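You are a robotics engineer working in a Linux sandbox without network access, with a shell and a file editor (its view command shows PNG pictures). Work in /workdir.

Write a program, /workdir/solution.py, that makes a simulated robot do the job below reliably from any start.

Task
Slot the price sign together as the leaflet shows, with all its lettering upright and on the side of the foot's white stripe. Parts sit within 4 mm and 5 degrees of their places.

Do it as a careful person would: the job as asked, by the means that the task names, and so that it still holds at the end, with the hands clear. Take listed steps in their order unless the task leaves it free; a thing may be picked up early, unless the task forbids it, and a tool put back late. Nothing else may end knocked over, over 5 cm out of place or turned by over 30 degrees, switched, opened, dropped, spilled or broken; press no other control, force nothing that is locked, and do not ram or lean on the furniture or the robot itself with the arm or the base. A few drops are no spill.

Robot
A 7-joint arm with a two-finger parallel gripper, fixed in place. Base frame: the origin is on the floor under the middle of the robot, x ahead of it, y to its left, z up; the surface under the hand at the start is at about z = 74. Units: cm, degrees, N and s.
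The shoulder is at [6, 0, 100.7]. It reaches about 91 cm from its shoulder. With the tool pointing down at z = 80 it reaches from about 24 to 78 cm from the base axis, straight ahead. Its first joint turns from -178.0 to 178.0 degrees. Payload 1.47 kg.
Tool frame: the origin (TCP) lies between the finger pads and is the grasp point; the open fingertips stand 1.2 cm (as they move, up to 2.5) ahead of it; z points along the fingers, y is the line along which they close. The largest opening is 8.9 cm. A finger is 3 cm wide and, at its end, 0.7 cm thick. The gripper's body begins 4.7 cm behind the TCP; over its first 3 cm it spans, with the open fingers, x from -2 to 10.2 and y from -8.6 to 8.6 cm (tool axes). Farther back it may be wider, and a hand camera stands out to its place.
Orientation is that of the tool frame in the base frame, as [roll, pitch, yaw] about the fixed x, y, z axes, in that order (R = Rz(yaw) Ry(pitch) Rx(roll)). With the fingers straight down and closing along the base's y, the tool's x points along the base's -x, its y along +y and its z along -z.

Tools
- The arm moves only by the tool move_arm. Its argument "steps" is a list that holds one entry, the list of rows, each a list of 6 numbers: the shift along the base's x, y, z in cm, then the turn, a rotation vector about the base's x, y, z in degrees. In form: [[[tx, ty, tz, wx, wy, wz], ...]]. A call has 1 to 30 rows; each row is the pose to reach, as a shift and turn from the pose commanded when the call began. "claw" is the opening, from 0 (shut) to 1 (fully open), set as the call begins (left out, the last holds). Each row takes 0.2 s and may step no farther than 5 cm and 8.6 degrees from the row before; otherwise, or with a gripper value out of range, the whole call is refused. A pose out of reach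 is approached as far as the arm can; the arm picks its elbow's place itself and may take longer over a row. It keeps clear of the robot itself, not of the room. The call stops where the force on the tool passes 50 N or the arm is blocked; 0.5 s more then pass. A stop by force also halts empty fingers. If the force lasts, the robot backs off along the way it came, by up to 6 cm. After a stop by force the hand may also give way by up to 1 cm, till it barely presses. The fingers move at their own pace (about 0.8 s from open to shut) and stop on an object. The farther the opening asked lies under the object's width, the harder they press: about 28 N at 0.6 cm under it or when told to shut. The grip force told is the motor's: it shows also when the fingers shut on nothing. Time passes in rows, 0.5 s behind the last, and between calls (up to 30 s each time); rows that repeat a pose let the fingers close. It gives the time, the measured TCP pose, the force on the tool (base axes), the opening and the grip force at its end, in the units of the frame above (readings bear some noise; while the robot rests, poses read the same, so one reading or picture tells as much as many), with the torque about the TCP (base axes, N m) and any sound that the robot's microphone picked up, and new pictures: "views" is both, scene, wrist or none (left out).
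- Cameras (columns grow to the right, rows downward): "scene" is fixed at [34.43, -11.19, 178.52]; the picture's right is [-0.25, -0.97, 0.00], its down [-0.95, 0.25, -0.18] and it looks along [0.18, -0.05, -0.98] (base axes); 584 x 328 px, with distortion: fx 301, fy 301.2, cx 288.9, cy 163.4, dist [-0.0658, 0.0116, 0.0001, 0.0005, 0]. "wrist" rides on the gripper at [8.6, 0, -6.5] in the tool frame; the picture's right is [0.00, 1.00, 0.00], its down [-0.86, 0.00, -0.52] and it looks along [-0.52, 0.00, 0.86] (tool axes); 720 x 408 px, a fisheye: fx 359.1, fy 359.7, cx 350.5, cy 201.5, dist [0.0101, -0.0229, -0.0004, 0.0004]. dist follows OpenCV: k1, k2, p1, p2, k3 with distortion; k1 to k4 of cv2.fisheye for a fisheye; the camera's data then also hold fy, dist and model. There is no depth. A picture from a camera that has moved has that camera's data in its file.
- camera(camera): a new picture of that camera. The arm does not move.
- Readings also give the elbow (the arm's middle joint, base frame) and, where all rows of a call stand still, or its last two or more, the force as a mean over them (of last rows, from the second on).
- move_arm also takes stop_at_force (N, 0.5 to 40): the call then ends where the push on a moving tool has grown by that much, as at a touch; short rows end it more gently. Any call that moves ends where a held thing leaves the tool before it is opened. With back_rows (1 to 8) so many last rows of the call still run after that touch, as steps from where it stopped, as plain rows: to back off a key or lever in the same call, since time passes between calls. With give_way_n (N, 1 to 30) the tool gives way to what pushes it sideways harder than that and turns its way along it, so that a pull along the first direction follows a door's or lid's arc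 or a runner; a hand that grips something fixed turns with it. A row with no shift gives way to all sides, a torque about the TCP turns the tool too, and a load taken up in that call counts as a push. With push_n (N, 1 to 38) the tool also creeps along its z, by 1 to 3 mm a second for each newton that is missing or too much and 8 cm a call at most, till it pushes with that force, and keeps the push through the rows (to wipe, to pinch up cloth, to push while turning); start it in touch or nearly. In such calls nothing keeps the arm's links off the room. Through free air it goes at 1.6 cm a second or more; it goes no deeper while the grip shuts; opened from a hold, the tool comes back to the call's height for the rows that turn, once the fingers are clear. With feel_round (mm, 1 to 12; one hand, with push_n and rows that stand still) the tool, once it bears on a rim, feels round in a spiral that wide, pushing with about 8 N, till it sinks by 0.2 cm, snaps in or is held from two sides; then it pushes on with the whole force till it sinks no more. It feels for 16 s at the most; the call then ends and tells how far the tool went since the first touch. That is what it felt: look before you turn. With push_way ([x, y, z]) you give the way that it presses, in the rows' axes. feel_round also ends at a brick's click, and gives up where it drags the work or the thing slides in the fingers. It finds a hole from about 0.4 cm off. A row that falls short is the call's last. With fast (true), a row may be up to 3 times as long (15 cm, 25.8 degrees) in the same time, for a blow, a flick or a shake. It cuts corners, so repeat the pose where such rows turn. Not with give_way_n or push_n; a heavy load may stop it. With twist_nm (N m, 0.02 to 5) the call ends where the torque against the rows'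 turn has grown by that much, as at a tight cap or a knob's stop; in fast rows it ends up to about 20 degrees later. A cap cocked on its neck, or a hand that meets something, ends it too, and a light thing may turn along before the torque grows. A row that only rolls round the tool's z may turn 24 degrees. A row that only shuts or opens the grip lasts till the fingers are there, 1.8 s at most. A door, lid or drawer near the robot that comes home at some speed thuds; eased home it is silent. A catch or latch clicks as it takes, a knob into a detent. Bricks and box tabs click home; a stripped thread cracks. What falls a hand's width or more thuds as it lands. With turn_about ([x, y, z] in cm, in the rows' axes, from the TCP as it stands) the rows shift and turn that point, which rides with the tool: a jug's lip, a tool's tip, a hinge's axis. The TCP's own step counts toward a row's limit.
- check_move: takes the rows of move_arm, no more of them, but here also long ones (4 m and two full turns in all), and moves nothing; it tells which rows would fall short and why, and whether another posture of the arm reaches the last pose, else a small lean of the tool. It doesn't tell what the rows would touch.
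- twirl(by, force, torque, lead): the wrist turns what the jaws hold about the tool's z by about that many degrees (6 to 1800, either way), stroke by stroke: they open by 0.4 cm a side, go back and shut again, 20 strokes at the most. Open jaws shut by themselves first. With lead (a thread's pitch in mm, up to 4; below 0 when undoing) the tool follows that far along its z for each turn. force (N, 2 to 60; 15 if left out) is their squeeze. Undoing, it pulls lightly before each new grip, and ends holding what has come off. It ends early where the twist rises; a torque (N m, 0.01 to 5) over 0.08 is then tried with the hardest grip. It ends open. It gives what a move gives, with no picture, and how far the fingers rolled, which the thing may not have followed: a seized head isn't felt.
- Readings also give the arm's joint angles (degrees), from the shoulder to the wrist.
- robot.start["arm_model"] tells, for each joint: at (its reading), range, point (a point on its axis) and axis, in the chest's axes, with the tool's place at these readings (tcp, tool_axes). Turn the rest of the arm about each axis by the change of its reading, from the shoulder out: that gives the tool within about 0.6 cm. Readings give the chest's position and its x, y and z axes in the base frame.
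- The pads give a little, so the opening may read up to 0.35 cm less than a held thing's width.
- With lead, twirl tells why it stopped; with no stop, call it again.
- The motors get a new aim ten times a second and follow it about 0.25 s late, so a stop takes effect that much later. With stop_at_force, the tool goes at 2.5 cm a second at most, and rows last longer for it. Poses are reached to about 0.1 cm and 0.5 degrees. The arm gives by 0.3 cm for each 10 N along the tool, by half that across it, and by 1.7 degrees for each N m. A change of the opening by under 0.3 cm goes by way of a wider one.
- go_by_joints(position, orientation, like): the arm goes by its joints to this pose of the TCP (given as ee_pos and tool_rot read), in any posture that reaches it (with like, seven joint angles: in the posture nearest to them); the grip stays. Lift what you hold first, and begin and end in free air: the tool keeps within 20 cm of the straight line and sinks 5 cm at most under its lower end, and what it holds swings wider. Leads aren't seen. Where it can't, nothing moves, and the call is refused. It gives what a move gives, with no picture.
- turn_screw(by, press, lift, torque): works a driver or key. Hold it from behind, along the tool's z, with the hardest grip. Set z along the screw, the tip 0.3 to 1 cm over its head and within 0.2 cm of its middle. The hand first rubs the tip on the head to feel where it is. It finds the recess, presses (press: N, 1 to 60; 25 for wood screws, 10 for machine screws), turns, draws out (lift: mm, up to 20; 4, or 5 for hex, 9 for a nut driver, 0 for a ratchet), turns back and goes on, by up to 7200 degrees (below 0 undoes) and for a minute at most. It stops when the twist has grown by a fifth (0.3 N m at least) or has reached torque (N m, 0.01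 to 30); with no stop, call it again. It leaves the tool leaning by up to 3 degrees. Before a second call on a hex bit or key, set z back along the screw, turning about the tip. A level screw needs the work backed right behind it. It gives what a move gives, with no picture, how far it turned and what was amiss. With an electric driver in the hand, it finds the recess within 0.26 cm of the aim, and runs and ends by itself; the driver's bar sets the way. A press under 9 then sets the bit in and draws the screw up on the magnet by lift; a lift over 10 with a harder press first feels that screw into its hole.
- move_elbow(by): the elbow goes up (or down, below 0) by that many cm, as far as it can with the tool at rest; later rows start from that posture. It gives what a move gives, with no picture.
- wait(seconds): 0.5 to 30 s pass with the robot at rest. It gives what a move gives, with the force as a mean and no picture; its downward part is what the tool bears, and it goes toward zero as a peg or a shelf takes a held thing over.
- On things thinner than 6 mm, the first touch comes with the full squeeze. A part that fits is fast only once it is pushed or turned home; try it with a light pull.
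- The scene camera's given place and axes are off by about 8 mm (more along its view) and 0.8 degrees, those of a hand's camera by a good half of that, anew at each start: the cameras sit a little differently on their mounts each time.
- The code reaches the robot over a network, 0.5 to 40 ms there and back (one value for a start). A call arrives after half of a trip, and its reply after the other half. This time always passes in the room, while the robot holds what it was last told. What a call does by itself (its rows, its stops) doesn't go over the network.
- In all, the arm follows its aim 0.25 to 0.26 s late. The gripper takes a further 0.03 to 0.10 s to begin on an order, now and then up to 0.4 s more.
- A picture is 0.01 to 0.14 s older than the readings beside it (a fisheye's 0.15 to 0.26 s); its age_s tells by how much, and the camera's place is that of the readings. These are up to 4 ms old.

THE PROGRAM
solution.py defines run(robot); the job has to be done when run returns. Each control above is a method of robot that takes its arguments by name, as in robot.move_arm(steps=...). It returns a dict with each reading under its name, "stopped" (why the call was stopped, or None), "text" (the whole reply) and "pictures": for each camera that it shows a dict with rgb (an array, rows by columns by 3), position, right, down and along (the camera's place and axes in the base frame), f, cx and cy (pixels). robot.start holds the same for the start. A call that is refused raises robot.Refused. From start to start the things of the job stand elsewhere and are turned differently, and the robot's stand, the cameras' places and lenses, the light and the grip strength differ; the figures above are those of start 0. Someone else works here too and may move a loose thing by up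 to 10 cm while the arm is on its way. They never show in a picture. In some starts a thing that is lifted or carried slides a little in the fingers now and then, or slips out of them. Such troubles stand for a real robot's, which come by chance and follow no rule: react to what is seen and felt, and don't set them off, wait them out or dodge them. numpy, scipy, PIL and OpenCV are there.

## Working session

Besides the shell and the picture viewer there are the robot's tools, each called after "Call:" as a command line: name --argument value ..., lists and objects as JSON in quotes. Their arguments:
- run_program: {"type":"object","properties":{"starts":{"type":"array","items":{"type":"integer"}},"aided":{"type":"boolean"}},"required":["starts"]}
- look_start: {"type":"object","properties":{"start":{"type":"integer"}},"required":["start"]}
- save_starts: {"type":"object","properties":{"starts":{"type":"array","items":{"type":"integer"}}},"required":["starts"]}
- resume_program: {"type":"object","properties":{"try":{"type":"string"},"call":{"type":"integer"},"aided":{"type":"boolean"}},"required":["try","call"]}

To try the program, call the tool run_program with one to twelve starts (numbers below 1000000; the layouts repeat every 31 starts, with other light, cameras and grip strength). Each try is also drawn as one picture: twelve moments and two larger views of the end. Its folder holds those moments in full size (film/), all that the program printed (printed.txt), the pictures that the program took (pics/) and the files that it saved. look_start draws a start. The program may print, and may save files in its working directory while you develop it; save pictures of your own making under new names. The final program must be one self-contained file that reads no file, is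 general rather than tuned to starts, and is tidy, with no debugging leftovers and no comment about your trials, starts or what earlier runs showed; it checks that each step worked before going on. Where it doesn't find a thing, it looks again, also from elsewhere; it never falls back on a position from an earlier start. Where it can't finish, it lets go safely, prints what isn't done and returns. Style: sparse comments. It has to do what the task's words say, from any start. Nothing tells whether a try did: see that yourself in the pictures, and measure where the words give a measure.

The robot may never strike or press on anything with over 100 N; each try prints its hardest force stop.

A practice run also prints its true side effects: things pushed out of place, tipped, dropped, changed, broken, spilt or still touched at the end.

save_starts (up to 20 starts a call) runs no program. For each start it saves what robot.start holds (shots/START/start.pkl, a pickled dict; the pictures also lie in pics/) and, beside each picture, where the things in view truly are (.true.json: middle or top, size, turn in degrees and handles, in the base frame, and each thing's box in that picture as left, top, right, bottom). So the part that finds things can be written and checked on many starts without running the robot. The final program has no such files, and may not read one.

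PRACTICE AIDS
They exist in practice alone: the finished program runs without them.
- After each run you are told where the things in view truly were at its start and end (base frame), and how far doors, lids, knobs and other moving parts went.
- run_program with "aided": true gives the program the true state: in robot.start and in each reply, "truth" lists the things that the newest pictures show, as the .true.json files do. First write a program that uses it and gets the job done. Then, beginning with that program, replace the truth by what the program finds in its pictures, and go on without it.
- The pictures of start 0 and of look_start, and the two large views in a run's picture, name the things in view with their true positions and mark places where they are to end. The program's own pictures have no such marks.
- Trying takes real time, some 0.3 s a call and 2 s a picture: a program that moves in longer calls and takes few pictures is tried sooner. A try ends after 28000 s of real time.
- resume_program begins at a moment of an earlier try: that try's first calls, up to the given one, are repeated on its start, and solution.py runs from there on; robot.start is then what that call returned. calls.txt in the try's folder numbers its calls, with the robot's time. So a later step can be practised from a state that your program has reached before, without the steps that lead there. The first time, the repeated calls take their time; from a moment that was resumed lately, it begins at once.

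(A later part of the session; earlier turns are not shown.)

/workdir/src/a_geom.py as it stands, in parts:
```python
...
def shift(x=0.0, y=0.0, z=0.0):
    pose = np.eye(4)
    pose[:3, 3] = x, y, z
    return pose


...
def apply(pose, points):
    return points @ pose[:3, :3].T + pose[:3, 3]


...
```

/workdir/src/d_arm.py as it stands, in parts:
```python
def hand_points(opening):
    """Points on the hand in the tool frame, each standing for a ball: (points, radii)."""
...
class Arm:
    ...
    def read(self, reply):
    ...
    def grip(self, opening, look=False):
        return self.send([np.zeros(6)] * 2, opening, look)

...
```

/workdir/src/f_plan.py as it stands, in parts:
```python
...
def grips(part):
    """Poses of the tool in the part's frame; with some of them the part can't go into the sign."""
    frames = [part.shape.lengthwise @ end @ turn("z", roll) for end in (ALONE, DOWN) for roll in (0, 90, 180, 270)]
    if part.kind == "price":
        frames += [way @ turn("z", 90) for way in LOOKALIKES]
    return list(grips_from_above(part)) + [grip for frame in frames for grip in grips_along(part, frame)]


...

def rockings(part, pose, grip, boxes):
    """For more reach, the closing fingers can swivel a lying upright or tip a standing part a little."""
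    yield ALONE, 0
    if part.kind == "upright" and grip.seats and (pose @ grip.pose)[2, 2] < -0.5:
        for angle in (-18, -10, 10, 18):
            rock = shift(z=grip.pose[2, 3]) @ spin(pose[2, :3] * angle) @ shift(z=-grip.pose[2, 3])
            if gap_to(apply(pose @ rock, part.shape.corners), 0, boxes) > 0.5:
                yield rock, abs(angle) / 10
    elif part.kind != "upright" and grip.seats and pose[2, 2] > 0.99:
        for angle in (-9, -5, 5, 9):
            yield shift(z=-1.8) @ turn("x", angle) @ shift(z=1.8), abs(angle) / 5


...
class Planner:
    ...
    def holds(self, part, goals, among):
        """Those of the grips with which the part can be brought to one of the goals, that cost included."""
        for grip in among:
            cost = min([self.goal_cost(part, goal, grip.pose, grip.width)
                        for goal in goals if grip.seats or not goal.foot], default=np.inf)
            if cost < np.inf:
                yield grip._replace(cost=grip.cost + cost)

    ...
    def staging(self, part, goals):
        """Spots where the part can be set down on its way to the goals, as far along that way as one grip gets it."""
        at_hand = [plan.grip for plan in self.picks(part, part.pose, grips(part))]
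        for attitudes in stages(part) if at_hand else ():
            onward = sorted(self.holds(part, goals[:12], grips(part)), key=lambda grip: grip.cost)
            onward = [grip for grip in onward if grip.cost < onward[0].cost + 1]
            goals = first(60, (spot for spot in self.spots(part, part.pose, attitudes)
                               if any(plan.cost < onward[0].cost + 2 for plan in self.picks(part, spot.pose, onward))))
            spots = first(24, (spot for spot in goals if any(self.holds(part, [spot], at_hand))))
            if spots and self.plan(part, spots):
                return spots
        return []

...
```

```bash
cd /workdir && cat src/d_arm.py && cat dev/p4.py dev/p5.py dev/rec.py
```

```text
def hand_points(opening):
    """Points on the hand in the tool frame, each standing for a ball: (points, radii)."""
    side, tip = opening / 2, finger_reach(opening)
    groups = [
        (grid((-1.15, 0, 1.15), (-side - 0.35, side + 0.35), np.linspace(0, tip - 0.35, 3)), 0.35),
        (grid((-0.7, 0.7), (-side - 1.0, side + 1.0), (-1.2, -2.4)), 0.9),
        (grid((-1, 1), (-side - 2.6, side + 2.6), (-4.2, -6.0)), 1.4),
        (grid((-1.7, 0, 1.7), (-3.2, 0, 3.2), (-8.6, -11, -13.5)), 2.1),
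        (grid((5, 7, 9), (-1, 1), (-7.6, -9.8)), 2.0),
        (grid([0], [0], np.arange(-17, -28, -2.5)), 5.0),
    ]
    return np.vstack([p for p, _ in groups]), np.concatenate([np.full(len(p), r) for p, r in groups])


def gap_to(points, radii, boxes):
    gap = 99.0
    for pose, half in boxes:
        beyond = abs(apply(inv(pose), points)) - half
        gap = min(gap, (norm(np.maximum(beyond, 0), axis=1) + np.minimum(beyond.max(1), 0) - radii).min())
    return gap


class Arm:
    def __init__(self, robot, camera):
        self.robot, self.camera = robot, camera
        model = robot.start["arm_model"]
        self.zero, self.range = np.array(model["at"]), np.array(model["range"])
        self.pivots, self.axes = np.array(model["point"]), np.array(model["axis"])
        self.axes /= norm(self.axes, axis=1)[:, None]
        self.chest, self.home = shift(*robot.start["chest position"]), shift(*model["tcp"])
        self.chest[:3, :3], self.home[:3, :3] = np.array(robot.start["chest axes"]).T, np.array(model["tool_axes"]).T
        self.shoulder = apply(self.chest, self.pivots[1])
        self.span = norm(self.pivots[3] - self.pivots[1]) + norm(self.pivots[5] - self.pivots[3])
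        self.wrist = apply(inv(self.home), self.pivots[5])
        self.load = np.zeros((0, 3))
        self.ceiling = TABLE + CLUTTER
        self.read(robot.start)
        self.aim = self.tool

    def read(self, reply):
        self.tool = shift(*reply["ee_pos"])
        self.tool[:3, :3] = Rotation.from_euler("xyz", reply["tool_rot"], degrees=True).as_matrix()
        self.joints, self.opening = np.array(reply["joint angles"]), reply["gripper_width"]
        self.force = np.array(reply.get("mean force", reply["force"]))
        self.stopped = reply["stopped"]
        if self.stopped:
            self.aim = self.tool
        return reply

    def forward(self, joints):
        rotation, origin, pivots, axes = self.chest[:3, :3], self.chest[:3, 3], [], []
        turns = Rotation.from_rotvec(self.axes * (joints - self.zero)[:, None], degrees=True).as_matrix()
        for step, pivot, axis in zip(turns, self.pivots, self.axes):
            pivots.append(rotation @ pivot + origin)
            axes.append(rotation @ axis)
            origin, rotation = origin + rotation @ (pivot - step @ pivot), rotation @ step
        pose = shift(*origin)
        pose[:3, :3] = rotation
        return pose @ self.home, np.array(pivots), np.array(axes)

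    def solve(self, tool, joints):
        for _ in range(40):
            pose, pivots, axes = self.forward(joints)
            error = np.r_[tool[:3, 3] - pose[:3, 3], np.radians(turn_between(pose, tool)) * 30]
            if norm(error) < 0.03:
                return joints
            jacobian = np.vstack([np.cross(axes, pose[:3, 3] - pivots).T, axes.T * 30])
            step = np.degrees(jacobian.T @ np.linalg.solve(jacobian @ jacobian.T + np.eye(6), error))
            joints = np.clip(joints + step * min(1, 25 / abs(step).max()), self.range[:, 0] + 8, self.range[:, 1] - 8)
        return None

    def follow(self, joints, poses):
        """The joint angles after going through these poses; None if the arm can't."""
        for pose in poses:
            joints = None if joints is None else self.solve(pose, joints)
        return joints

    def slack(self, tool):
        """How much farther (cm) the arm could stretch at this pose."""
        local = apply(inv(tool), self.shoulder)
        return self.span - np.hypot(norm(local[:2]) - norm(self.wrist[:2]), local[2] - self.wrist[2])

    def strain(self, joints):
        middle, half = self.range.mean(1), np.ptp(self.range, axis=1) / 2
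        return (2 * (((joints - middle) / half) ** 6).sum() + (joints[2] / 130) ** 2 + (joints[4] / 250) ** 2
                + 0.4 * np.exp(-(joints[5] / 18) ** 2) + max(0, -15 - joints[1]) / 8
                + max(0, joints[3] - 155) / 6 + max(0, 24 - joints[3]))

    def link_points(self, joints):
        pivots = self.forward(joints)[1]
        return np.linspace(pivots[3], pivots[5], 7), np.full(7, 6.5)

    def posture(self, tool, boxes=()):
        """The easiest joint angles in which the arm can come down to this pose, and their cost."""
        if self.slack(tool) < 0.2:
            return None, np.inf
        bearing, options = heading_of(tool[:3, 3] - self.shoulder), []
        for swivel, roll in itertools.product((-45, 0, 45), (-110, 0, 110)):
            joints = self.solve(tool, np.array([bearing - swivel, 15, swivel, 100, 0, 65, roll]))
            if joints is not None:
                points, radii = self.link_points(joints)
                gap = min(gap_to(points, radii, boxes), (points[:, 2] - radii).min() - self.camera.table)
                options.append((joints, self.strain(joints) + abs(joints - self.joints).max() / 900 + max(0, 3 - gap)))
        ladder = self.ladder(tool)
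        for joints, cost in sorted(options, key=lambda option: option[1]):
            if self.follow(joints, ladder) is not None:
                return joints, cost
        return None, np.inf

    def outline(self, tool):
        points, radii = hand_points(self.opening)
        return apply(tool, np.vstack([points, self.load])), np.r_[radii, np.zeros(len(self.load))]

    def headroom(self, tool):
        points, radii = self.outline(tool)
        return (points[:, 2] - radii).min() - self.ceiling

    def depth_at_back(self, points, radii):
        """How far these balls reach into the back of the table, where the leaflet and the glasses stand."""
        limit = np.interp(points[:, 1], AREA_Y, self.camera.back) + 0.3 * (points[:, 2] - self.camera.table)
        return (points[:, 0] + radii - limit).max()

    def within_reach(self, tool, slack):
        inward = np.r_[(self.shoulder - tool[:3, 3])[:2], 0]
        for _ in range(120):
            if self.slack(tool) >= slack:
                break
            tool = shift(*inward / norm(inward) * 0.25) @ tool
        return tool

    def ladder(self, tool):
        """Poses from this one up to the travelling height, drawn in only as far as the reach needs."""
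        rise, slack = max(0.0, 0.5 - self.headroom(tool)), min(self.slack(tool), 3.0)
        heights = np.linspace(0, rise, int(rise / 4) + 2)[1:]
        return [self.within_reach(shift(z=h) @ tool, min(3.0, slack + 0.15 * h)) for h in heights]

    def send(self, rows, opening=None, look=False, **options):
        if opening is not None:
            options["claw"] = float(np.clip(opening / 8.88, 0, 1))
        if look:
            options["views"] = "wrist"
        reply = self.read(self.robot.move_arm(steps=[[[float(v) for v in row] for row in rows]], **options))
        return View(self.camera, reply["pictures"]["wrist"], self.tool, self.opening) if look else None

    def move(self, *path, guard=None, rest=0, opening=None, look=False, pace=4.5):
        """Go straight through these poses. With a guard (N) a touch ends the move, else it is trouble."""
        poses, start = [], self.aim
        for last, pose in zip((start,) + path, path):
            distance, angle = apart(last, pose)
            count = max(1, int(np.ceil(max(distance / pace, angle / 8))))
            poses += [between(last, pose, k / count) for k in range(1, count + 1)]
        poses += [path[-1]] * (2 if look else rest)
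        view, options = None, {"stop_at_force": guard} if guard else {}
        while poses:
            batch, poses = poses[:30], poses[30:]
            rows = [np.r_[p[:3, 3] - self.aim[:3, 3], turn_between(self.aim, p)] for p in batch]
            self.aim = batch[-1]
            view = self.send(rows, opening, look and not poses, **options)
            if self.stopped and guard and "changed by as much" in self.stopped:
                way = (path[-1] - start)[:3, 3]
                self.aim = between(start, path[-1], (self.tool - start)[:3, 3] @ way / (way @ way))
                break
            if self.stopped:
                raise Trouble("the arm was stopped: " + self.stopped)
        return view

    def feel(self, pose, guard, pace=4.5):
        """Go to this pose; True if something is in the way. A stop counts once it recurs in the same place."""
        for attempt in range(5):
            before = self.tool
            self.move(pose, guard=guard, pace=pace)
            if not self.stopped or (attempt and apart(before, self.tool)[0] < 0.15):
                break
        return bool(self.stopped)

    def slide(self, offset, **options):
        return self.move(shift(*offset) @ self.aim, **options)

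    def ease(self, target):
        """Go to this pose, slowly at the end: the faster the arm goes, the more it wavers."""
        way = (self.aim - target)[:3, 3]
        way = way / max(1.0, norm(way))
        self.move(*[shift(*way * left) @ target for left in (0.8, 0.4, 0.2, 0.1, 0.05, 0.02, 0)])
        distance, angle = apart(self.tool, target)
        if distance > 0.7 or angle > 3:
            raise Trouble("the arm falls short of a pose")

    def grip(self, opening, look=False):
        return self.send([np.zeros(6)] * 2, opening, look)

    def rise(self, opening=None):
        if self.headroom(self.aim) < 0:
            self.move(*self.ladder(self.aim), opening=opening)

    def swing(self, goal, splits=4):
        """Change the posture at travelling height, by way of raised postures where the way would sag."""
        tools = [self.forward(joints)[0] for joints in np.linspace(self.joints, goal, 13)]
        line = np.linspace(tools[0][:3, 3], tools[-1][:3, 3], 13)
        heights = [tool[2, 3] for tool in tools]
        clear = (min(map(self.headroom, tools[1:])) > -1.3 and min(heights) > min(heights[0], heights[-1]) - 3
                 and norm([tool[:3, 3] for tool in tools] - line, axis=1).max() < 14
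                 and max(self.depth_at_back(*self.outline(tool)) for tool in tools[1:-1]) < 2)
        if clear or not splits:
            angles = Rotation.from_matrix(tools[-1][:3, :3]).as_euler("xyz", degrees=True)
            try:
                self.aim, before = tools[-1], self.aim
                self.read(self.robot.go_by_joints(position=tools[-1][:3, 3].tolist(), orientation=angles.tolist(),
                                                  like=goal.tolist()))
                if self.stopped:
                    raise Trouble("the arm was stopped: " + self.stopped)
                return
            except self.robot.Refused:
                self.aim = before
                if not splits:
                    return self.move(tools[-1])
        via = tools[6]
        via = shift(z=max(0.0, line[6, 2] - via[2, 3], 1.5 - self.headroom(via))) @ via
        via = self.within_reach(shift(x=-max(0.0, self.depth_at_back(*self.outline(via)))) @ via, 4)
        middle = self.solve(via, (self.joints + goal) / 2)
        if middle is None:
            raise Trouble("the arm found no way")
        self.swing(middle, splits - 1)
        self.swing(goal, splits - 1)

    def travel(self, tool, joints=None, opening=None, look=False):
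        """Up, over and down to this pose."""
        self.rise(opening)
        ladder = self.ladder(tool)
        top = self.follow(joints, [tool] + ladder)
        if top is None:
            top = self.follow(self.posture(tool)[0], ladder)
        if top is None:
            raise Trouble("a pose is out of reach")
        self.swing(top)
        return self.move(*ladder[-2::-1], tool, opening=opening, look=look)
from p1 import *
import lib
def setup(seed):
    rng=np.random.default_rng(seed); s=int(rng.integers(31)); r=R(); r.start=start(s); job=Job(r); scene_from_truth(job,s); sc=job.scene
    if job.sign_cost(sc.foot.pose)>=.6:
        tg=job.better_foot_pose(sc.boxes(sc.foot))
        if tg is not None: sc.foot.pose=tg
    k=int(rng.choice([0,0,1,2,3,3,4,5,6,7,8,9]))
    for parts,place in job.steps[:k]:
        p=[p for p in parts if p.place is None][0]; p.place=place
    sc.put(sc.foot,sc.foot.pose)
    parts,place=job.steps[k]; part=[p for p in parts if p.place is None][0]
    if part.pose is None: return None
    home=part.pose; boxes=sc.boxes(part)
    for _ in range(500):
        t=0 if rng.random()<.55 else rng.random()
        xy=home[:2,3]*(1-t)+t*(sc.foot.pose@place)[:2,3]+rng.normal(size=2)*3.5
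        yaw=yawof(home)+rng.normal()*12 if rng.random()<.5 and part.kind!='upright' else rng.uniform(0,360)
        att=stages(part)[0][rng.integers(4)] if part.kind=='upright' else turn('x',rng.choice([90,-90] if part.kind in BAYS else [0,90,-90,180]))
        if not sc.free[int((xy[0]-AREA_X[0])/CELL),max(0,int((xy[1]-AREA_Y[0])/CELL))]: continue
        pose=shift(*xy,74+abs(att[2,:3])@part.shape.half)@turn('z',yaw)@att
        for p in [None,sc.foot,*sc.rests.values()]:
            if p is not None:
                if p.pose is None or gap_to(placed(pose,[*xy,74.5])[None,:3,3],0,p.boxes)>0: continue
                pose=shift(z=2*p.shape.half[2])@pose
            pts=apply(pose,part.shape.half*grid(*[np.linspace(-1,1,max(3,int(3*h))) for h in part.shape.half]))
            if gap_to(np.vstack([pts,apply(pose,part.shape.corners)]),0,boxes)>-0.03:
                part.pose=pose; part.last_pose=home; job.set_ceiling()
                return s,k,job,parts,place,part,(p.name if p else 'table')
def mc(seed):
    S=setup(seed)
    if S is None: return f'{seed} skip'
    s,k,job,parts,place,part,on=S; sc=job.scene; pl=job.planner; out=[]; t0=time.time(); p0=part.pose
    def take(part,goals):
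        plan=pl.plan(part,goals)
        if plan is None: return False
        job.held,job.hold,job.width=part,inv(plan.grip.pose),plan.grip.width
        out.append(f'{plan.cost:.1f}'); part.pose=None
        return True
    def put(goals):
        c,g,j=pl.choose_goal(job.held,goals,inv(job.hold),job.width)
        if g is None: raise Trouble('nogoal')
        job.held.pose=g.pose; job.held=None
        out.append('>sign' if g.foot else '>'+'xyz'[abs(g.pose[2,:3]).argmax()])
    def shove(part):
        push=pl.shove(part)
        if push is None: raise Trouble('no shove')
        part.pose=shift(*push[1])@part.pose; out.append(f'shove{norm(push[1]):.0f}')
    job.take,job.put,job.shove=take,put,shove
    try:
        while part.place is None:
            parts,place=job.steps_left[0]
            goals=job.fetch(parts,place); p=job.held; put(goals); p.place=place; sc.put(sc.foot,sc.foot.pose)
    except Trouble as e: out.append('TROUBLE '+str(e))
    return f'{seed} L{s} k{k} {part.name} on {on} {p0[:2,3].round(0)} {"xyz"[abs(p0[2,:3]).argmax()]} {time.time()-t0:.0f}s '+' '.join(out)
if __name__=='__main__':
    seeds=range(*map(int,sys.argv[1].split(':'))) if ':' in sys.argv[1] else list(map(int,sys.argv[1].split(',')))
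    with Pool(int(sys.argv[2])) as p:
        for r in p.imap(mc,seeds): print(r,flush=True)
from p4 import *
s,k,job,parts,place,part,on=setup(int(sys.argv[1])); pl=job.planner; sc=job.scene
goals=seat_goals(part,sc.foot,place)
print(part.pose)
at_hand=[p.grip for p in pl.picks(part,part.pose,grips(part))]; print(len(grips(part)),len(at_hand))
for attitudes in stages(part):
    t=time.time()
    onward=sorted(pl.holds(part,goals[:12],grips(part)),key=lambda g:g.cost); print('onward',len(onward),[round(g.cost,1) for g in onward[:8]])
    onward=[g for g in onward if g.cost<onward[0].cost+1]
    goals=first(60,(spot for spot in pl.spots(part,part.pose,attitudes) if any(plan.cost<onward[0].cost+2 for plan in pl.picks(part,spot.pose,onward))))
    spots=first(24,(spot for spot in goals if any(pl.holds(part,[spot],at_hand))))
    print(len(goals),len(spots),time.time()-t, spots and pl.plan(part,spots) is not None)


CAP = 1500
DROP = None  # or (kinds, where): dev-only test drops


class _Abort(BaseException):
    pass


class _Rec:
    def __init__(s, robot):
        import time
        s.r = robot; s.start = robot.start; s.Refused = robot.Refused; s.log = [('start', {}, robot.start)]; s.t0 = time.time()
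        s.rng = np.random.default_rng(int(abs(sum(robot.start['joint angles'])) * 1000 + abs(robot.start['ee_pos'][0]) * 77777)); s.job = None; s.todo = None
    def hook(s, name, kw):
        job = s.job
        if not DROP or job is None or job.held is None: return None
        if s.todo is None:
            s.todo = [dict(name=s.rng.choice(k.split('|')), where=s.rng.choice(w.split('|')), skip=int(s.rng.integers(3)) if k == 'upright' else 0, last=None) for k, w in DROP]
            note('>> test drops', s.todo)
        for t in s.todo:
            if t['name'] != job.held.name: continue
            if t['last'] is not job.held: t['last'] = job.held; t['skip'] -= 1
            if t['skip'] >= 0: continue
            zero = [[[0.0] * 6]]
            if t['where'] == 'lift' and name == 'move_arm' and kw['steps'][0][-1][2] > 8:
                rows = kw['steps'][0]; k = int(s.rng.integers(1, len(rows)))
                s.r.move_arm(steps=[rows[:k]])
                s.r.move_arm(steps=[[[*s.rng.normal(size=2) * 0.6, 0.5, *s.rng.uniform(-4, 4, 3)]]])
            elif t['where'] in ('way', 'end') and name == 'go_by_joints':
                goal = np.array(kw['like']); mid = job.arm.joints + (goal - job.arm.joints) * (s.rng.uniform(0.15, 0.8) if t['where'] == 'way' else 1)
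                T = job.arm.forward(mid)[0]
                try: s.r.go_by_joints(position=T[:3, 3].tolist(), orientation=Rotation.from_matrix(T[:3, :3]).as_euler('xyz', degrees=True).tolist(), like=mid.tolist())
                except s.Refused: continue
            elif t['where'] == 'over' and name == 'move_arm' and 'stop_at_force' in kw:
                s.r.move_arm(steps=[[[*s.rng.normal(size=2) * 1.2, 1.0, *s.rng.uniform(-3, 3, 3)]]])
            else: continue
            s.todo.remove(t); note('>> TEST DROP', t['name'], t['where'])
            s.r.move_arm(steps=zero, claw=float(min(1, (job.width + 2) / 8.88)))
            r = s.r.move_arm(steps=zero, claw=0.0)
            r['stopped'] = 'the held thing left the tool; the commanded pose is now the measured one'
            return r
    def __getattr__(s, name):
        def call(**kw):
            try:
                r = s.hook(name, kw) or getattr(s.r, name)(**kw)
            except s.Refused as e:
                s.log.append((name, kw, str(e))); note('   #', name, 'REFUSED', e); raise
            s.log.append((name, kw, r))
            if 'ee_pos' in r:
                s.clock = r['clock']
                snd = [l for l in r['text'].split('\n') if l.startswith(('sound', 'heard', 'micro'))]
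                note('   #%d %.1f' % (len(s.log) - 1, r['clock']), name[:4], r['ee_pos'], r['tool_rot'], [int(v) for v in r['joint angles']], 'F', r.get('mean force', r['force']), 'w', r['gripper_width'], 'PIC' if r.get('pictures') else '', (r['stopped'] or '')[:60], snd or '')
                if r['clock'] > CAP: raise _Abort()
            return r
        return call
    def save(s):
        import pickle, time
        for _, _, r in s.log:
            if isinstance(r, dict):
                for p in (r.get('pictures') or {}).values():
                    if isinstance(p['rgb'], np.ndarray): p['rgb'] = cv2.imencode('.png', p['rgb'])[1].tobytes()
        pickle.dump(s.log, open('log.pkl', 'wb'))
        open('trace.txt', 'w').write('\n'.join(_notes) + '\n')
        _print('calls', len(s.log), 'real', round(time.time() - s.t0), 'cpu', round(time.process_time()), 'troubles', sum(n.startswith('>> Trouble') for n in _notes))


_notes = []
_print = print


def note(*a):
    _notes.append(' '.join(str(x) for x in a))


def print(*a):
    note('>>', *a); _print(*a)


def run(robot):
    np.set_printoptions(precision=2, suppress=True, linewidth=200)
    rec = _Rec(robot)
    try:
        rec.job = Job(rec)
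        rec.job.run()
    except _Abort:
        print('ABORTED by the dev cap')
    finally:
        rec.save()
```

```bash
cd /workdir && cat src/e_scene.py
```

```text
LETTERED = ("name", "price", "header")


class Part:
    """A loose part has a pose; one that sits in the sign also has a place, its pose on the foot."""

    def __init__(self, name, shape, kind, pose=None):
        self.name, self.shape, self.kind = name, shape, kind
        self.pose, self.last_pose, self.place = pose, None, None
        self.lettering, self.facing_known, self.checked = None, False, False

    @property
    def boxes(self):
        return [] if self.pose is None else [(self.pose, half) for half in self.shape.boxes[:2]]


class Scene:
    def __init__(self, camera):
        self.camera = camera
        self.foot, self.header = Part("foot", FOOT, "foot"), Part("header", HEADER, "header")
        self.uprights = [Part("upright", UPRIGHT, "upright") for _ in MORTISES]
        self.slats = [Part(f"{colour} {kind} slat", Shape(colour, half, 0.2), kind)
                      for colour in ROWS for kind, half in SLAT_HALVES.items()]
        self.rests = {kind: Part(f"{kind} slat rest", shape, "rest") for kind, shape in RESTS.items()}
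        self.parts = [self.foot, *self.slats, *self.rests.values(), self.header, *self.uprights]
        self.free = None

    @property
    def seated(self):
        return [part for part in self.parts if part.place is not None]

    @property
    def known(self):
        return [part for part in self.parts if part.pose is not None]

    def boxes(self, *without):
        return [box for part in self.parts if part not in without for box in part.boxes]

    def put(self, part, pose):
        part.pose, part.last_pose = pose, part.last_pose if pose is None else pose
        if part is self.foot:
            for other in self.seated:
                other.pose = None if pose is None else pose @ other.place

    def fit(self, part, views, reach, pose=None, screens=()):
        """Fit a loose part near the given or the known pose; the foot with what sits on it, unless that is askew."""
        pose, own = part.pose if pose is None else pose, [(part.shape, ALONE)]
        riders = self.seated if part is self.foot else []
        boxes = self.boxes(part, *riders) + list(screens)
        fit = Fit(own + [(rider.shape, rider.place) for rider in riders], pose, views, ON_TABLE, reach, boxes)
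        if riders and fit.match < 0.7:
            boxes += [(pose @ rider.place, rider.shape.half + [0.3, 0.3, 0]) for rider in riders]
            alone = Fit(own, pose, views, ON_TABLE, reach, boxes)
            if alone.good and alone.match > 0.7 and alone.seen > 60:
                return alone
        return fit

    def confirm(self, part, views, screens=()):
        for reach in (0.4, 1.2):
            fit = self.fit(part, views, reach, screens=screens)
            if fit.good:
                self.put(part, fit.pose)
                return True
        return False

    def glimpses(self, part, pose, views, reach):
        """The edges of a part in each view that shows it, however badly the views agree."""
        freedom = (2, 2, 2 if reach > 0.5 else 0.05, 0, 0, 3)
        fits = [Fit([(part.shape, ALONE)], pose, [view], freedom, reach, self.boxes(part)) for view in views]
        return [fit.found[0] for fit in fits if fit.good]

    def calibrate(self, views, reaches):
        for reach in reaches:
            sightings = [(part, self.glimpses(part, part.pose, views, reach)) for part in self.known
                         if part.kind != "rest"]
            calibrate(self.camera, [(part, edges) for part, edges in sightings if edges])

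    def get_bearings(self, views):
        """Learn the camera's colour cast from the table and its mount from the foot."""
        points = grid(np.arange(36.0, 78), np.arange(-55.0, 12), [TABLE])
        tones = np.vstack([view.sample(view.tones(), view.project(points[view.sees(points)])) for view in views])
        self.camera.cast = np.median(tones[tones[:, 0] < np.percentile(tones[:, 0], 60)], 0)

        def support(pose):
            return sum(edges["weight"].sum() for edges in self.glimpses(self.foot, pose, views, 1.5))

        self.foot.pose = max((fit.pose for fit in self.candidates(self.foot, views)), key=support, default=None)
        self.calibrate(views, (1.5, 1.0, 0.6))
        self.foot.pose = None

    def chart_table(self, views):
        """Mark the table that is free of other things, and where these begin at its back."""
        chart = footprint_map(views, "table", [self.camera.table], [(pose, half + 0.5) for pose, half in self.boxes()])
        taken = cv2.medianBlur(np.uint8(chart < 0.25), 3)
        blank_out(chart, self.boxes(), 2.5, 1.0)
        self.free = cv2.erode(np.uint8(chart > 0.5) & 1 - taken, np.ones((5, 5), np.uint8)) > 0
        solid = cv2.morphologyEx(taken, cv2.MORPH_OPEN, np.ones((5, 5), np.uint8)) & (AREA_X > 72)[:, None]
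        front = np.where(solid, AREA_X[:, None], 86.5).min(0).clip(73, 86.5)
        self.camera.back = cv2.erode(front[None], np.ones((1, 11), np.uint8))[0] - 0.5

    def update(self, views, parts, screens=()):
        """Confirm these parts, and search for those that may be taken to rest in the usual way. Returns the lost."""
        lost = [part for part in parts if part.pose is None or not self.confirm(part, views, screens)]
        for part in lost:
            self.put(part, None)
        for part in lost + lost:
            if part.pose is None and (part.last_pose is None or part.kind in ("foot", "rest")):
                self.find(part, views)
        return [part for part in lost if part.pose is None]

    def candidates(self, part, views):
        table, others = self.camera.table, self.boxes(part)
        if part.kind == "rest":
            for slat, slot in itertools.product(self.slats, (-1, 0, 1)):
                if part is self.rests[slat.kind] and slat.pose is not None and slat.place is None:
                    pose = slat.pose @ shift(y=slot * SLOT_PITCH)
                    yield self.fit(part, views, 0.3, placed(pose, [*pose[:2, 3], table + part.shape.half[2]]))
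        elif part.kind == "foot" and self.seated:
            for found, way in itertools.product(search(views, FOOT, ALONE, table, others), (ALONE, ABOUT)):
                yield self.fit(part, views, 1.2, found.pose @ way)
        else:
            attitude = turn("x", 90) if part.kind == "upright" else ALONE
            yield from search(views, part.shape, attitude, table + (SLOT_FLOOR if part.kind in BAYS else 0), others)
            for slat, slot in itertools.product(self.slats, (-2, -1, 1, 2)):
                if slat.kind == part.kind and slat.pose is not None and slat.place is None:
                    yield self.fit(part, views, 0.3, slat.pose @ shift(y=slot * SLOT_PITCH))

    def find(self, part, views):
        fit = max(self.candidates(part, views), key=lambda fit: fit.merit, default=None)
        if fit is None or not fit.good:
            return
        pose = fit.pose
        if part is self.foot and not self.seated:
            pose = min((pose, pose @ ABOUT), key=lambda way: self.hole_tone(way, views))
        self.put(part, pose)
        part.facing_known = part.kind not in LETTERED

    def hole_tone(self, foot, views):
        """Brightness where the middle mortise would be, against the wood beside it."""
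        points = apply(foot, grid([MORTISES[0]], (0, -2, 2), [FOOT.half[2]]))
        tones = [view.sample(view.tones(), view.project(points))[:, 2] for view in views if view.sees(points).all()]
        return np.mean([tone[0] - tone[1:].mean() for tone in tones] or [0])

    def find_any_way(self, part, views, point):
        """Search near the point for a part that may lie or lean in any way."""
        shape, boxes, random = part.shape, self.boxes(part), np.random.default_rng(0)
        traces, fits = Traces(views, shape.colour, self.known, self.free), []
        for _ in range(3):
            guess = traces.guess(shape, point, random) @ shape.lengthwise
            for roll in (0, 45, 90, 135) if shape.colour == "wood" else (0,):
                pose = guess @ turn("z", roll) @ inv(shape.lengthwise)
                for reach in (1.0, 0.5):
                    fit = Fit([(shape, ALONE)], pose, views, ANY_WAY, reach, boxes)
                    pose = fit.pose
                fits += [fit] * bool(fit.good)
            if any(fit.match > 0.8 for fit in fits):
                break
        if fits:
            fit = max(fits, key=lambda fit: fit.match)
            axis = fit.pose[:3, abs(fit.pose[2, :3]).argmax()]
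            flat = spin(np.degrees(np.cross(axis, [0, 0, np.sign(axis[2])]))) @ fit.pose
            flat = placed(flat, [*fit.pose[:2, 3], self.camera.table + (abs(flat[2, :3]) * shape.boxes).sum(1).max()])
            lying = self.fit(part, views, 0.4, flat)
            note('any way', part.name, fit.pose[:3, 3], fit.pose[2, :3], f'{fit.match:.2f} lying {lying.match:.2f}', len(fits))
            near = apart(flat, fit.pose)[0] < 0.35 and apart(flat, fit.pose)[1] < 8
            self.put(part, lying.pose if near and lying.match > fit.match - 0.07 else fit.pose)
            part.facing_known = part.kind not in LETTERED

    def read_facings(self, views):
        """Tell front from back by the lettering, and up from down by how that looked when it was first read."""
        for part in self.known:
            if part.facing_known:
                continue
            faces = [[see_face(view, part.shape, part.pose @ way, self.boxes(part)) for view in views] for way in (ALONE, ABOUT)]
            front, back = [max((face.contrast for face in side if face), default=0) for side in faces]
            if max(front, back) < 0.33 or abs(front - back) < 0.15:
                continue
            pose = part.pose @ (ALONE if front > back else ABOUT)
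            patch = max(filter(None, faces[int(front < back)]), key=lambda face: face.sharpness).patch
            if part.lettering is None:
                part.lettering = patch
            else:
                note('read', part.name, resemblance(patch, part.lettering), resemblance(patch[::-1, ::-1], part.lettering))
                if resemblance(patch[::-1, ::-1], part.lettering) > resemblance(patch, part.lettering) + 0.06 * pose[2, 2]:
                    pose = pose @ DOWN
            self.put(part, pose)
            part.facing_known = True

    def misfit(self, part, views):
        """How many tolerances the part is from its place in the sign, and its pose; inf if it isn't seen near there."""
        base = shift(z=-part.shape.half[2])
        rise = 0.03 if part.checked else 2
        freedom = (0.2, 0.03, rise, 0.5, 3, 0.3) if part.kind in BAYS else (0.03, 0.03, rise, 3, 3, 1)
        for reach in (0.3, 1.0):
            fit = Fit([(part.shape, inv(base))], part.pose @ base, views, freedom, reach, self.boxes(part), self.foot.pose)
            note('inspect', part.name, fit.change, f'{fit.seen:.0f} {fit.match:.2f} {fit.tint:.2f}')
            if fit.good:
                pose = fit.pose @ inv(base)
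                distance, angle = apart(pose, part.pose)
                lean = np.degrees(norm(pose[:2, 2])) if part.kind == "upright" else 0
                return max(distance / 0.4, angle / 5, lean / 2), pose
        return np.inf, None
```

```bash
cd /workdir && python - <<'E'
import re
p='src/f_plan.py'; s=open(p).read()
s=s.replace('''def rockings(part, pose, grip, boxes):''','''def suits(part, attitude, grip):
    """Whether the hand comes from above and clears the table when the part rests in this attitude."""
    tool = shift(z=abs(attitude[2, :3]) @ part.shape.half) @ attitude @ grip.pose
    points, radii = hand_points(grip.width + 1.3)
    return tool[2, 2] < -0.5 and (apply(tool, points)[:, 2] - radii).min() > 0.1


def rockings(part, pose, grip, boxes):''')
s=s.replace('''            onward = sorted(self.holds(part, goals[:12], grips(part)), key=lambda grip: grip.cost)
            onward = [grip for grip in onward if grip.cost < onward[0].cost + 1]
''','''            onward = [grip for grip in grips(part) if any(suits(part, attitude, grip) for attitude in attitudes)]
            onward = sorted(self.holds(part, goals[::1 + len(goals) // 12], onward), key=lambda grip: grip.cost)[:8]
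''')
open(p,'w').write(s)
E
sh build.sh && cd dev && cat p1.py | head -40 && OMP_NUM_THREADS=1 timeout 550 python p4.py 51,41,62,3,30 2
```

```text
from lib import *
from truth import truth,start
import time,lib
from multiprocessing import Pool
class R:
    Refused=Exception
def scene_from_truth(job,s):
    sc=job.scene; ups=list(sc.uprights); seen=set()
    for t in truth(s):
        T=shift(*t['centre'])@turn('z',t['yaw']); n=t['name']
        if n=='grooved upright':
            if ups: p=ups.pop(); p.pose=T@turn('x',90)
        else:
            for p in sc.parts:
                if p.name=={'sign foot':'foot','header rail':'header'}.get(n,n): p.pose=T
    order={'name':dict(red=-1,yellow=0,blue=1),'price':dict(yellow=-1,blue=0,red=1)}
    for k in order:
        sl=[p for p in sc.slats if p.kind==k]; kn=[p for p in sl if p.pose is not None]
        if kn:
            mid=kn[0].pose@shift(y=-5.5*order[k][kn[0].shape.colour])
            for p in sl: p.pose=mid@shift(y=5.5*order[k][p.shape.colour])
            sc.rests[k].pose=shift(z=-2.1)@mid
    for p in sc.parts: p.facing_known=True
    sc.free=np.zeros((len(AREA_X),len(AREA_Y)),bool); sc.free[(AREA_X>28)&(AREA_X<79)]=True
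    ymin=min(p.pose[1,3] for p in sc.uprights if p.pose is not None)-4
    sc.free[:,AREA_Y<ymin]=False; sc.free[:,AREA_Y>sc.rests['name'].pose[1,3]+8]=False
    job.camera.back=np.where(AREA_Y>sc.rests['price'].pose[1,3]-6,86,78.7)
def one(s):
    out=[]; r=R(); r.start=start(s); job=Job(r); scene_from_truth(job,s); sc=job.scene; pl=job.planner; t0=time.time()
    def take(part,goals):
        plan=pl.plan(part,goals)
        if plan is None: return False
        job.held,job.hold,job.width=part,inv(plan.grip.pose),plan.grip.width
        rk=round(norm(turn_between(ALONE,plan.rock))); ln=round(np.degrees(np.arccos(min(1,abs(plan.grip.pose[2,2])))))
        out.append(f'{part.name[0]}{part.kind[0]}{plan.cost:.1f}'+(f'r{rk}' if rk else '')+(f'l{ln}' if ln not in(0,45) else '')+(f'z{abs(plan.grip.pose[2,3]):.1f}' if part.kind=='upright' and abs(plan.grip.pose[2,3])>1 else '')+('T' if plan.opening-plan.grip.width<2 else ''))
        part.pose=None
        return True
    def put(goals):
        c,g,j=pl.choose_goal(job.held,goals,inv(job.hold),job.width)
        if g is None: raise Trouble('nogoal')
51 L11 k9 header on table [44. 10.] y 74s 2.9 >x 5.2 >z 0.4 >sign
41 L20 k9 header on table [ 46. -27.] z 33s 2.9 >x 2.2 >sign
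62 L13 k5 red name slat on table [ 52. -13.] y 53s 6.5 >x 3.3 >z 0.2 >sign
3 L25 k0 upright on table [ 61. -58.] x 33s 0.5 >sign 0.7 >sign shove3 shove3 TROUBLE no shove
30 L3 k1 upright on foot [ 63. -34.] x 50s shove3 shove3 shove3 shove3 shove3 shove3 shove3 TROUBLE the upright can't be taken the right way round
```

```bash
cd /workdir/dev && OMP_NUM_THREADS=1 nohup python p4.py 0:120 2 > mc1.txt 2>&1 &
cd /workdir && cat src/c_search.py; cat dev/h7.py
```

```text
CELL = 0.4
AREA_X, AREA_Y = np.arange(22, 90, CELL), np.arange(-76, 40, CELL)
ON_TABLE, ANY_WAY = (3, 3, 0, 0, 0, 6), (2, 2, 2, 8, 8, 8)
Face = namedtuple("Face", "contrast sharpness patch")


def footprint_map(views, colour, heights, boxes=()):
    """For each table cell, how well an upright column there shows the colour in all views."""
    cells = grid(AREA_X, AREA_Y)
    total, weight = np.full(len(cells), 3e-6), np.full(len(cells), 1e-5)
    for view in views:
        columns = [np.c_[cells, np.full(len(cells), z)] for z in heights]
        trust = view.sees(columns[-1], boxes) / ((columns[-1] - view.pose[:3, 3]) ** 2).sum(1)
        total += trust * np.min([view.colour_at(colour, column) for column in columns], 0)
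        weight += trust
    return (total / weight).reshape(len(AREA_X), -1).astype(np.float32)


def blank_out(chart, boxes, margin, value):
    for pose, half in boxes:
        corners = apply(pose, box_corners(np.array(half) + margin))
        cells = np.round((corners[:, 1::-1] - [AREA_Y[0], AREA_X[0]]) / CELL).astype(np.int32)
        cv2.fillConvexPoly(chart, cv2.convexHull(cells), value)


def rectangles(chart, half, count):
    """The best places (x, y, yaw) for a rectangle on the chart, with nothing like it just around."""
    size = int((norm(half) + 2) / CELL)
    offsets = grid(*[np.arange(-size, size + 1) * CELL] * 2)
    best, yaws = np.full(chart.shape, -1.0), np.zeros(chart.shape)
    for yaw in np.arange(0, 180, 3 if max(half) > 10 else 5):
        outside = (abs(offsets @ turn("z", yaw)[:2, :2]) - half).max(1).reshape(2 * size + 1, -1)
        inner, ring = np.clip(0.5 - outside / CELL, 0, 1), (outside > 0.6) & (outside < 1.6)
        score = cv2.filter2D(chart, -1, (inner / inner.sum() - ring / ring.sum()).astype(np.float32))
        yaws[score > best] = yaw
        best = np.maximum(best, score)
    for _ in range(count):
        i, j = np.unravel_index(best.argmax(), best.shape)
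        if best[i, j] < 0.2:
            return
        yield AREA_X[i], AREA_Y[j], yaws[i, j]
        cv2.circle(best, (int(j), int(i)), int(max(2.5, max(half) / 2) / CELL), -1.0, -1)


def search(views, shape, attitude, floor, taken, count=4):
    """Fits of the shape resting in this attitude at height floor, away from the boxes already taken."""
    extent = abs(attitude[:3, :3]) @ shape.half
    top = floor + 2 * extent[2]
    chart = footprint_map(views, shape.colour, (max(floor + 0.2, top - 2.9), top - 0.2))
    blank_out(chart, [(pose, half) for pose, half in taken if pose[2, 3] + half[2] > floor + 1.2], 0.3, 0.1)
    for x, y, yaw in rectangles(chart, extent[:2], count):
        for along in (0, TENON, -TENON) if shape is UPRIGHT else (0,):
            pose = shift(x, y, floor + extent[2]) @ turn("z", yaw) @ attitude @ shift(z=along)
            fit = Fit([(shape, ALONE)], pose, views, ON_TABLE, 1.2, taken)
            yield fit
            if fit.match > 0.65:
                break


class Traces:
    """What some views show of a colour over the free table that the known parts don't account for."""

    def __init__(self, views, colour, parts, free):
        self.views, self.images, self.table = views, [], views[0].camera.table
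        borders = cv2.findContours(np.uint8(free), cv2.RETR_LIST, cv2.CHAIN_APPROX_NONE)[0]
        borders = [np.c_[AREA_X[cells[:, 0, 1]], AREA_Y[cells[:, 0, 0]], np.full(len(cells), self.table)]
                   for cells in borders if len(cells) > 60]
        for view in views:
            image = view.likeness(colour) - 0.5
            mask = cv2.fillPoly(np.zeros(image.shape, np.uint8), [np.int32(view.project(b)) for b in borders], 1)
            image = np.minimum(image, mask)
            known = [(apply(part.pose, part.shape.edges[:, 0]), part.shape.colour == colour) for part in parts]
            known += [(apply(pose, box_corners(half)), False) for pose, half in finger_boxes(view.tool, view.opening)[:4]]
            for points, alike in known:
                mask = np.zeros(image.shape, np.uint8)
                cv2.fillConvexPoly(mask, cv2.convexHull(view.project(points).astype(np.int32)), 1)
                mask = cv2.dilate(mask, np.ones((5, 5), np.uint8)) > 0
                image[mask] = 0 if alike else np.maximum(image[mask], 0)
            image[[0, -1]] = image[:, [0, -1]] = 0
            self.images.append(image)

    def at(self, points):
        votes = np.array([view.sample(image, view.project(points)) for view, image in zip(self.views, self.images)])
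        return np.where(points[..., 2] < self.table, -1, votes.mean(0) + np.minimum(votes.min(0), 0))

    def places(self, part):
        """Where to look for the part: where it was, unless it has clearly gone, and where most of its colour shows."""
        if part.last_pose is not None and self.at(apply(part.last_pose, part.shape.edges[:, 0] * 0.9)).mean() > -0.05:
            yield part.last_pose[:3, 3]
        heights = self.table + np.array([0.5, 1.5, 3, 5, 9, 14, 19])
        support = self.at(grid(AREA_X, AREA_Y, heights)).reshape(len(AREA_X), len(AREA_Y), -1)
        chart = cv2.GaussianBlur(np.float32(support.max(2) > 0.17), (0, 0), 2 / CELL)
        for _ in range(3):
            i, j = np.unravel_index(chart.argmax(), chart.shape)
            if chart[i, j] < 0.08:
                return
            yield np.array([AREA_X[i], AREA_Y[j], heights[support[i, j].argmax()]])
            cv2.circle(chart, (int(j), int(i)), int(10 / CELL), 0.0, -1)

    def guess(self, shape, point, random):
        """A pose near the point that puts the shape's rim on the colour in all views."""
        rim = shape.edges[random.choice(len(shape.edges), 70), 0]
        rim -= 0.15 * np.sign(rim)
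        places = point + random.uniform(-1, 1, (40000, 3)) * [9, 9, 5]
        places = places[np.argsort(-self.at(places))[:1500]]
        turns = Rotation.from_quat(random.normal(size=(len(places), 4)))
        for spread in np.geomspace(1, 0.04, 14):
            scores = self.at(places[:, None] + rim @ turns.as_matrix().transpose(0, 2, 1)).mean(1)
            best = np.tile(np.argsort(-scores)[:50], 20)
            noise = random.normal(size=(len(best), 6)) * spread * (np.arange(len(best)) >= 50)[:, None]
            places = places[best] + 2 * noise[:, :3]
            turns = Rotation.from_rotvec(noise[:, 3:] * 2.5 / shape.half.max()) * turns[best]
        return shift(*places[0]) @ spin(turns[0].as_rotvec(degrees=True))


def see_face(view, shape, pose, boxes):
    """The middle of the face on the part's -y as this view shows it; None if it doesn't show it well."""
    width = min(7.0, shape.half[0] - 1.1)
    across, heights = np.linspace(-width, width, int(20 * width) + 1), np.linspace(-1.1, 1.1, 23)
    points = apply(pose, grid(across, [-shape.half[1] - 0.01], heights))
    middle = points.mean(0)
    along, up = view.project(middle + pose[:3, [0, 2]].T) - view.project(middle)
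    sharpness = abs(along[0] * up[1] - along[1] * up[0]) / max(norm(along), norm(up))
    if sharpness < 4.5 or view.sees(points, list(boxes) + [(pose, shape.half)]).mean() < 0.98:
        return None
    tone = view.sample(view.tones(), view.project(points))[:, 2].reshape(len(across), -1)
    patch = tone - np.median(tone, 0)
    return Face(np.percentile(abs(patch[:, 2:]), 96), sharpness, patch)


def resemblance(patch, other):
    return cv2.matchTemplate(np.ascontiguousarray(patch), other[5:-5, 3:-3], cv2.TM_CCOEFF_NORMED).max()
from lib import *
for d in sys.argv[1:]:
    try: L=pickle.load(open('../runs/'+d+'/log.pkl','rb'))
    except Exception: continue
    t0=None; prev=None; k=0
    for n,(name,kw,r) in enumerate(L[:600]):
        if not(isinstance(r,dict) and 'ee_pos' in r): continue
        if r['finger_force']>15 and r['gripper_width']>.5 and t0 is None: t0=r['clock']; p0=r['ee_pos']; w=r['gripper_width']; k+=1
        if t0 is not None and r['gripper_width']<.3:
            print(d,'grip',k,'w',w,'dt %.1f..%.1f'%(prev['clock']-t0,r['clock']-t0),name[:4],np.array(p0).round(0),np.array(prev['ee_pos']).round(0),np.array(r['ee_pos']).round(0)); t0=None
        if r['finger_force']<5: t0=None
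        prev=r
```

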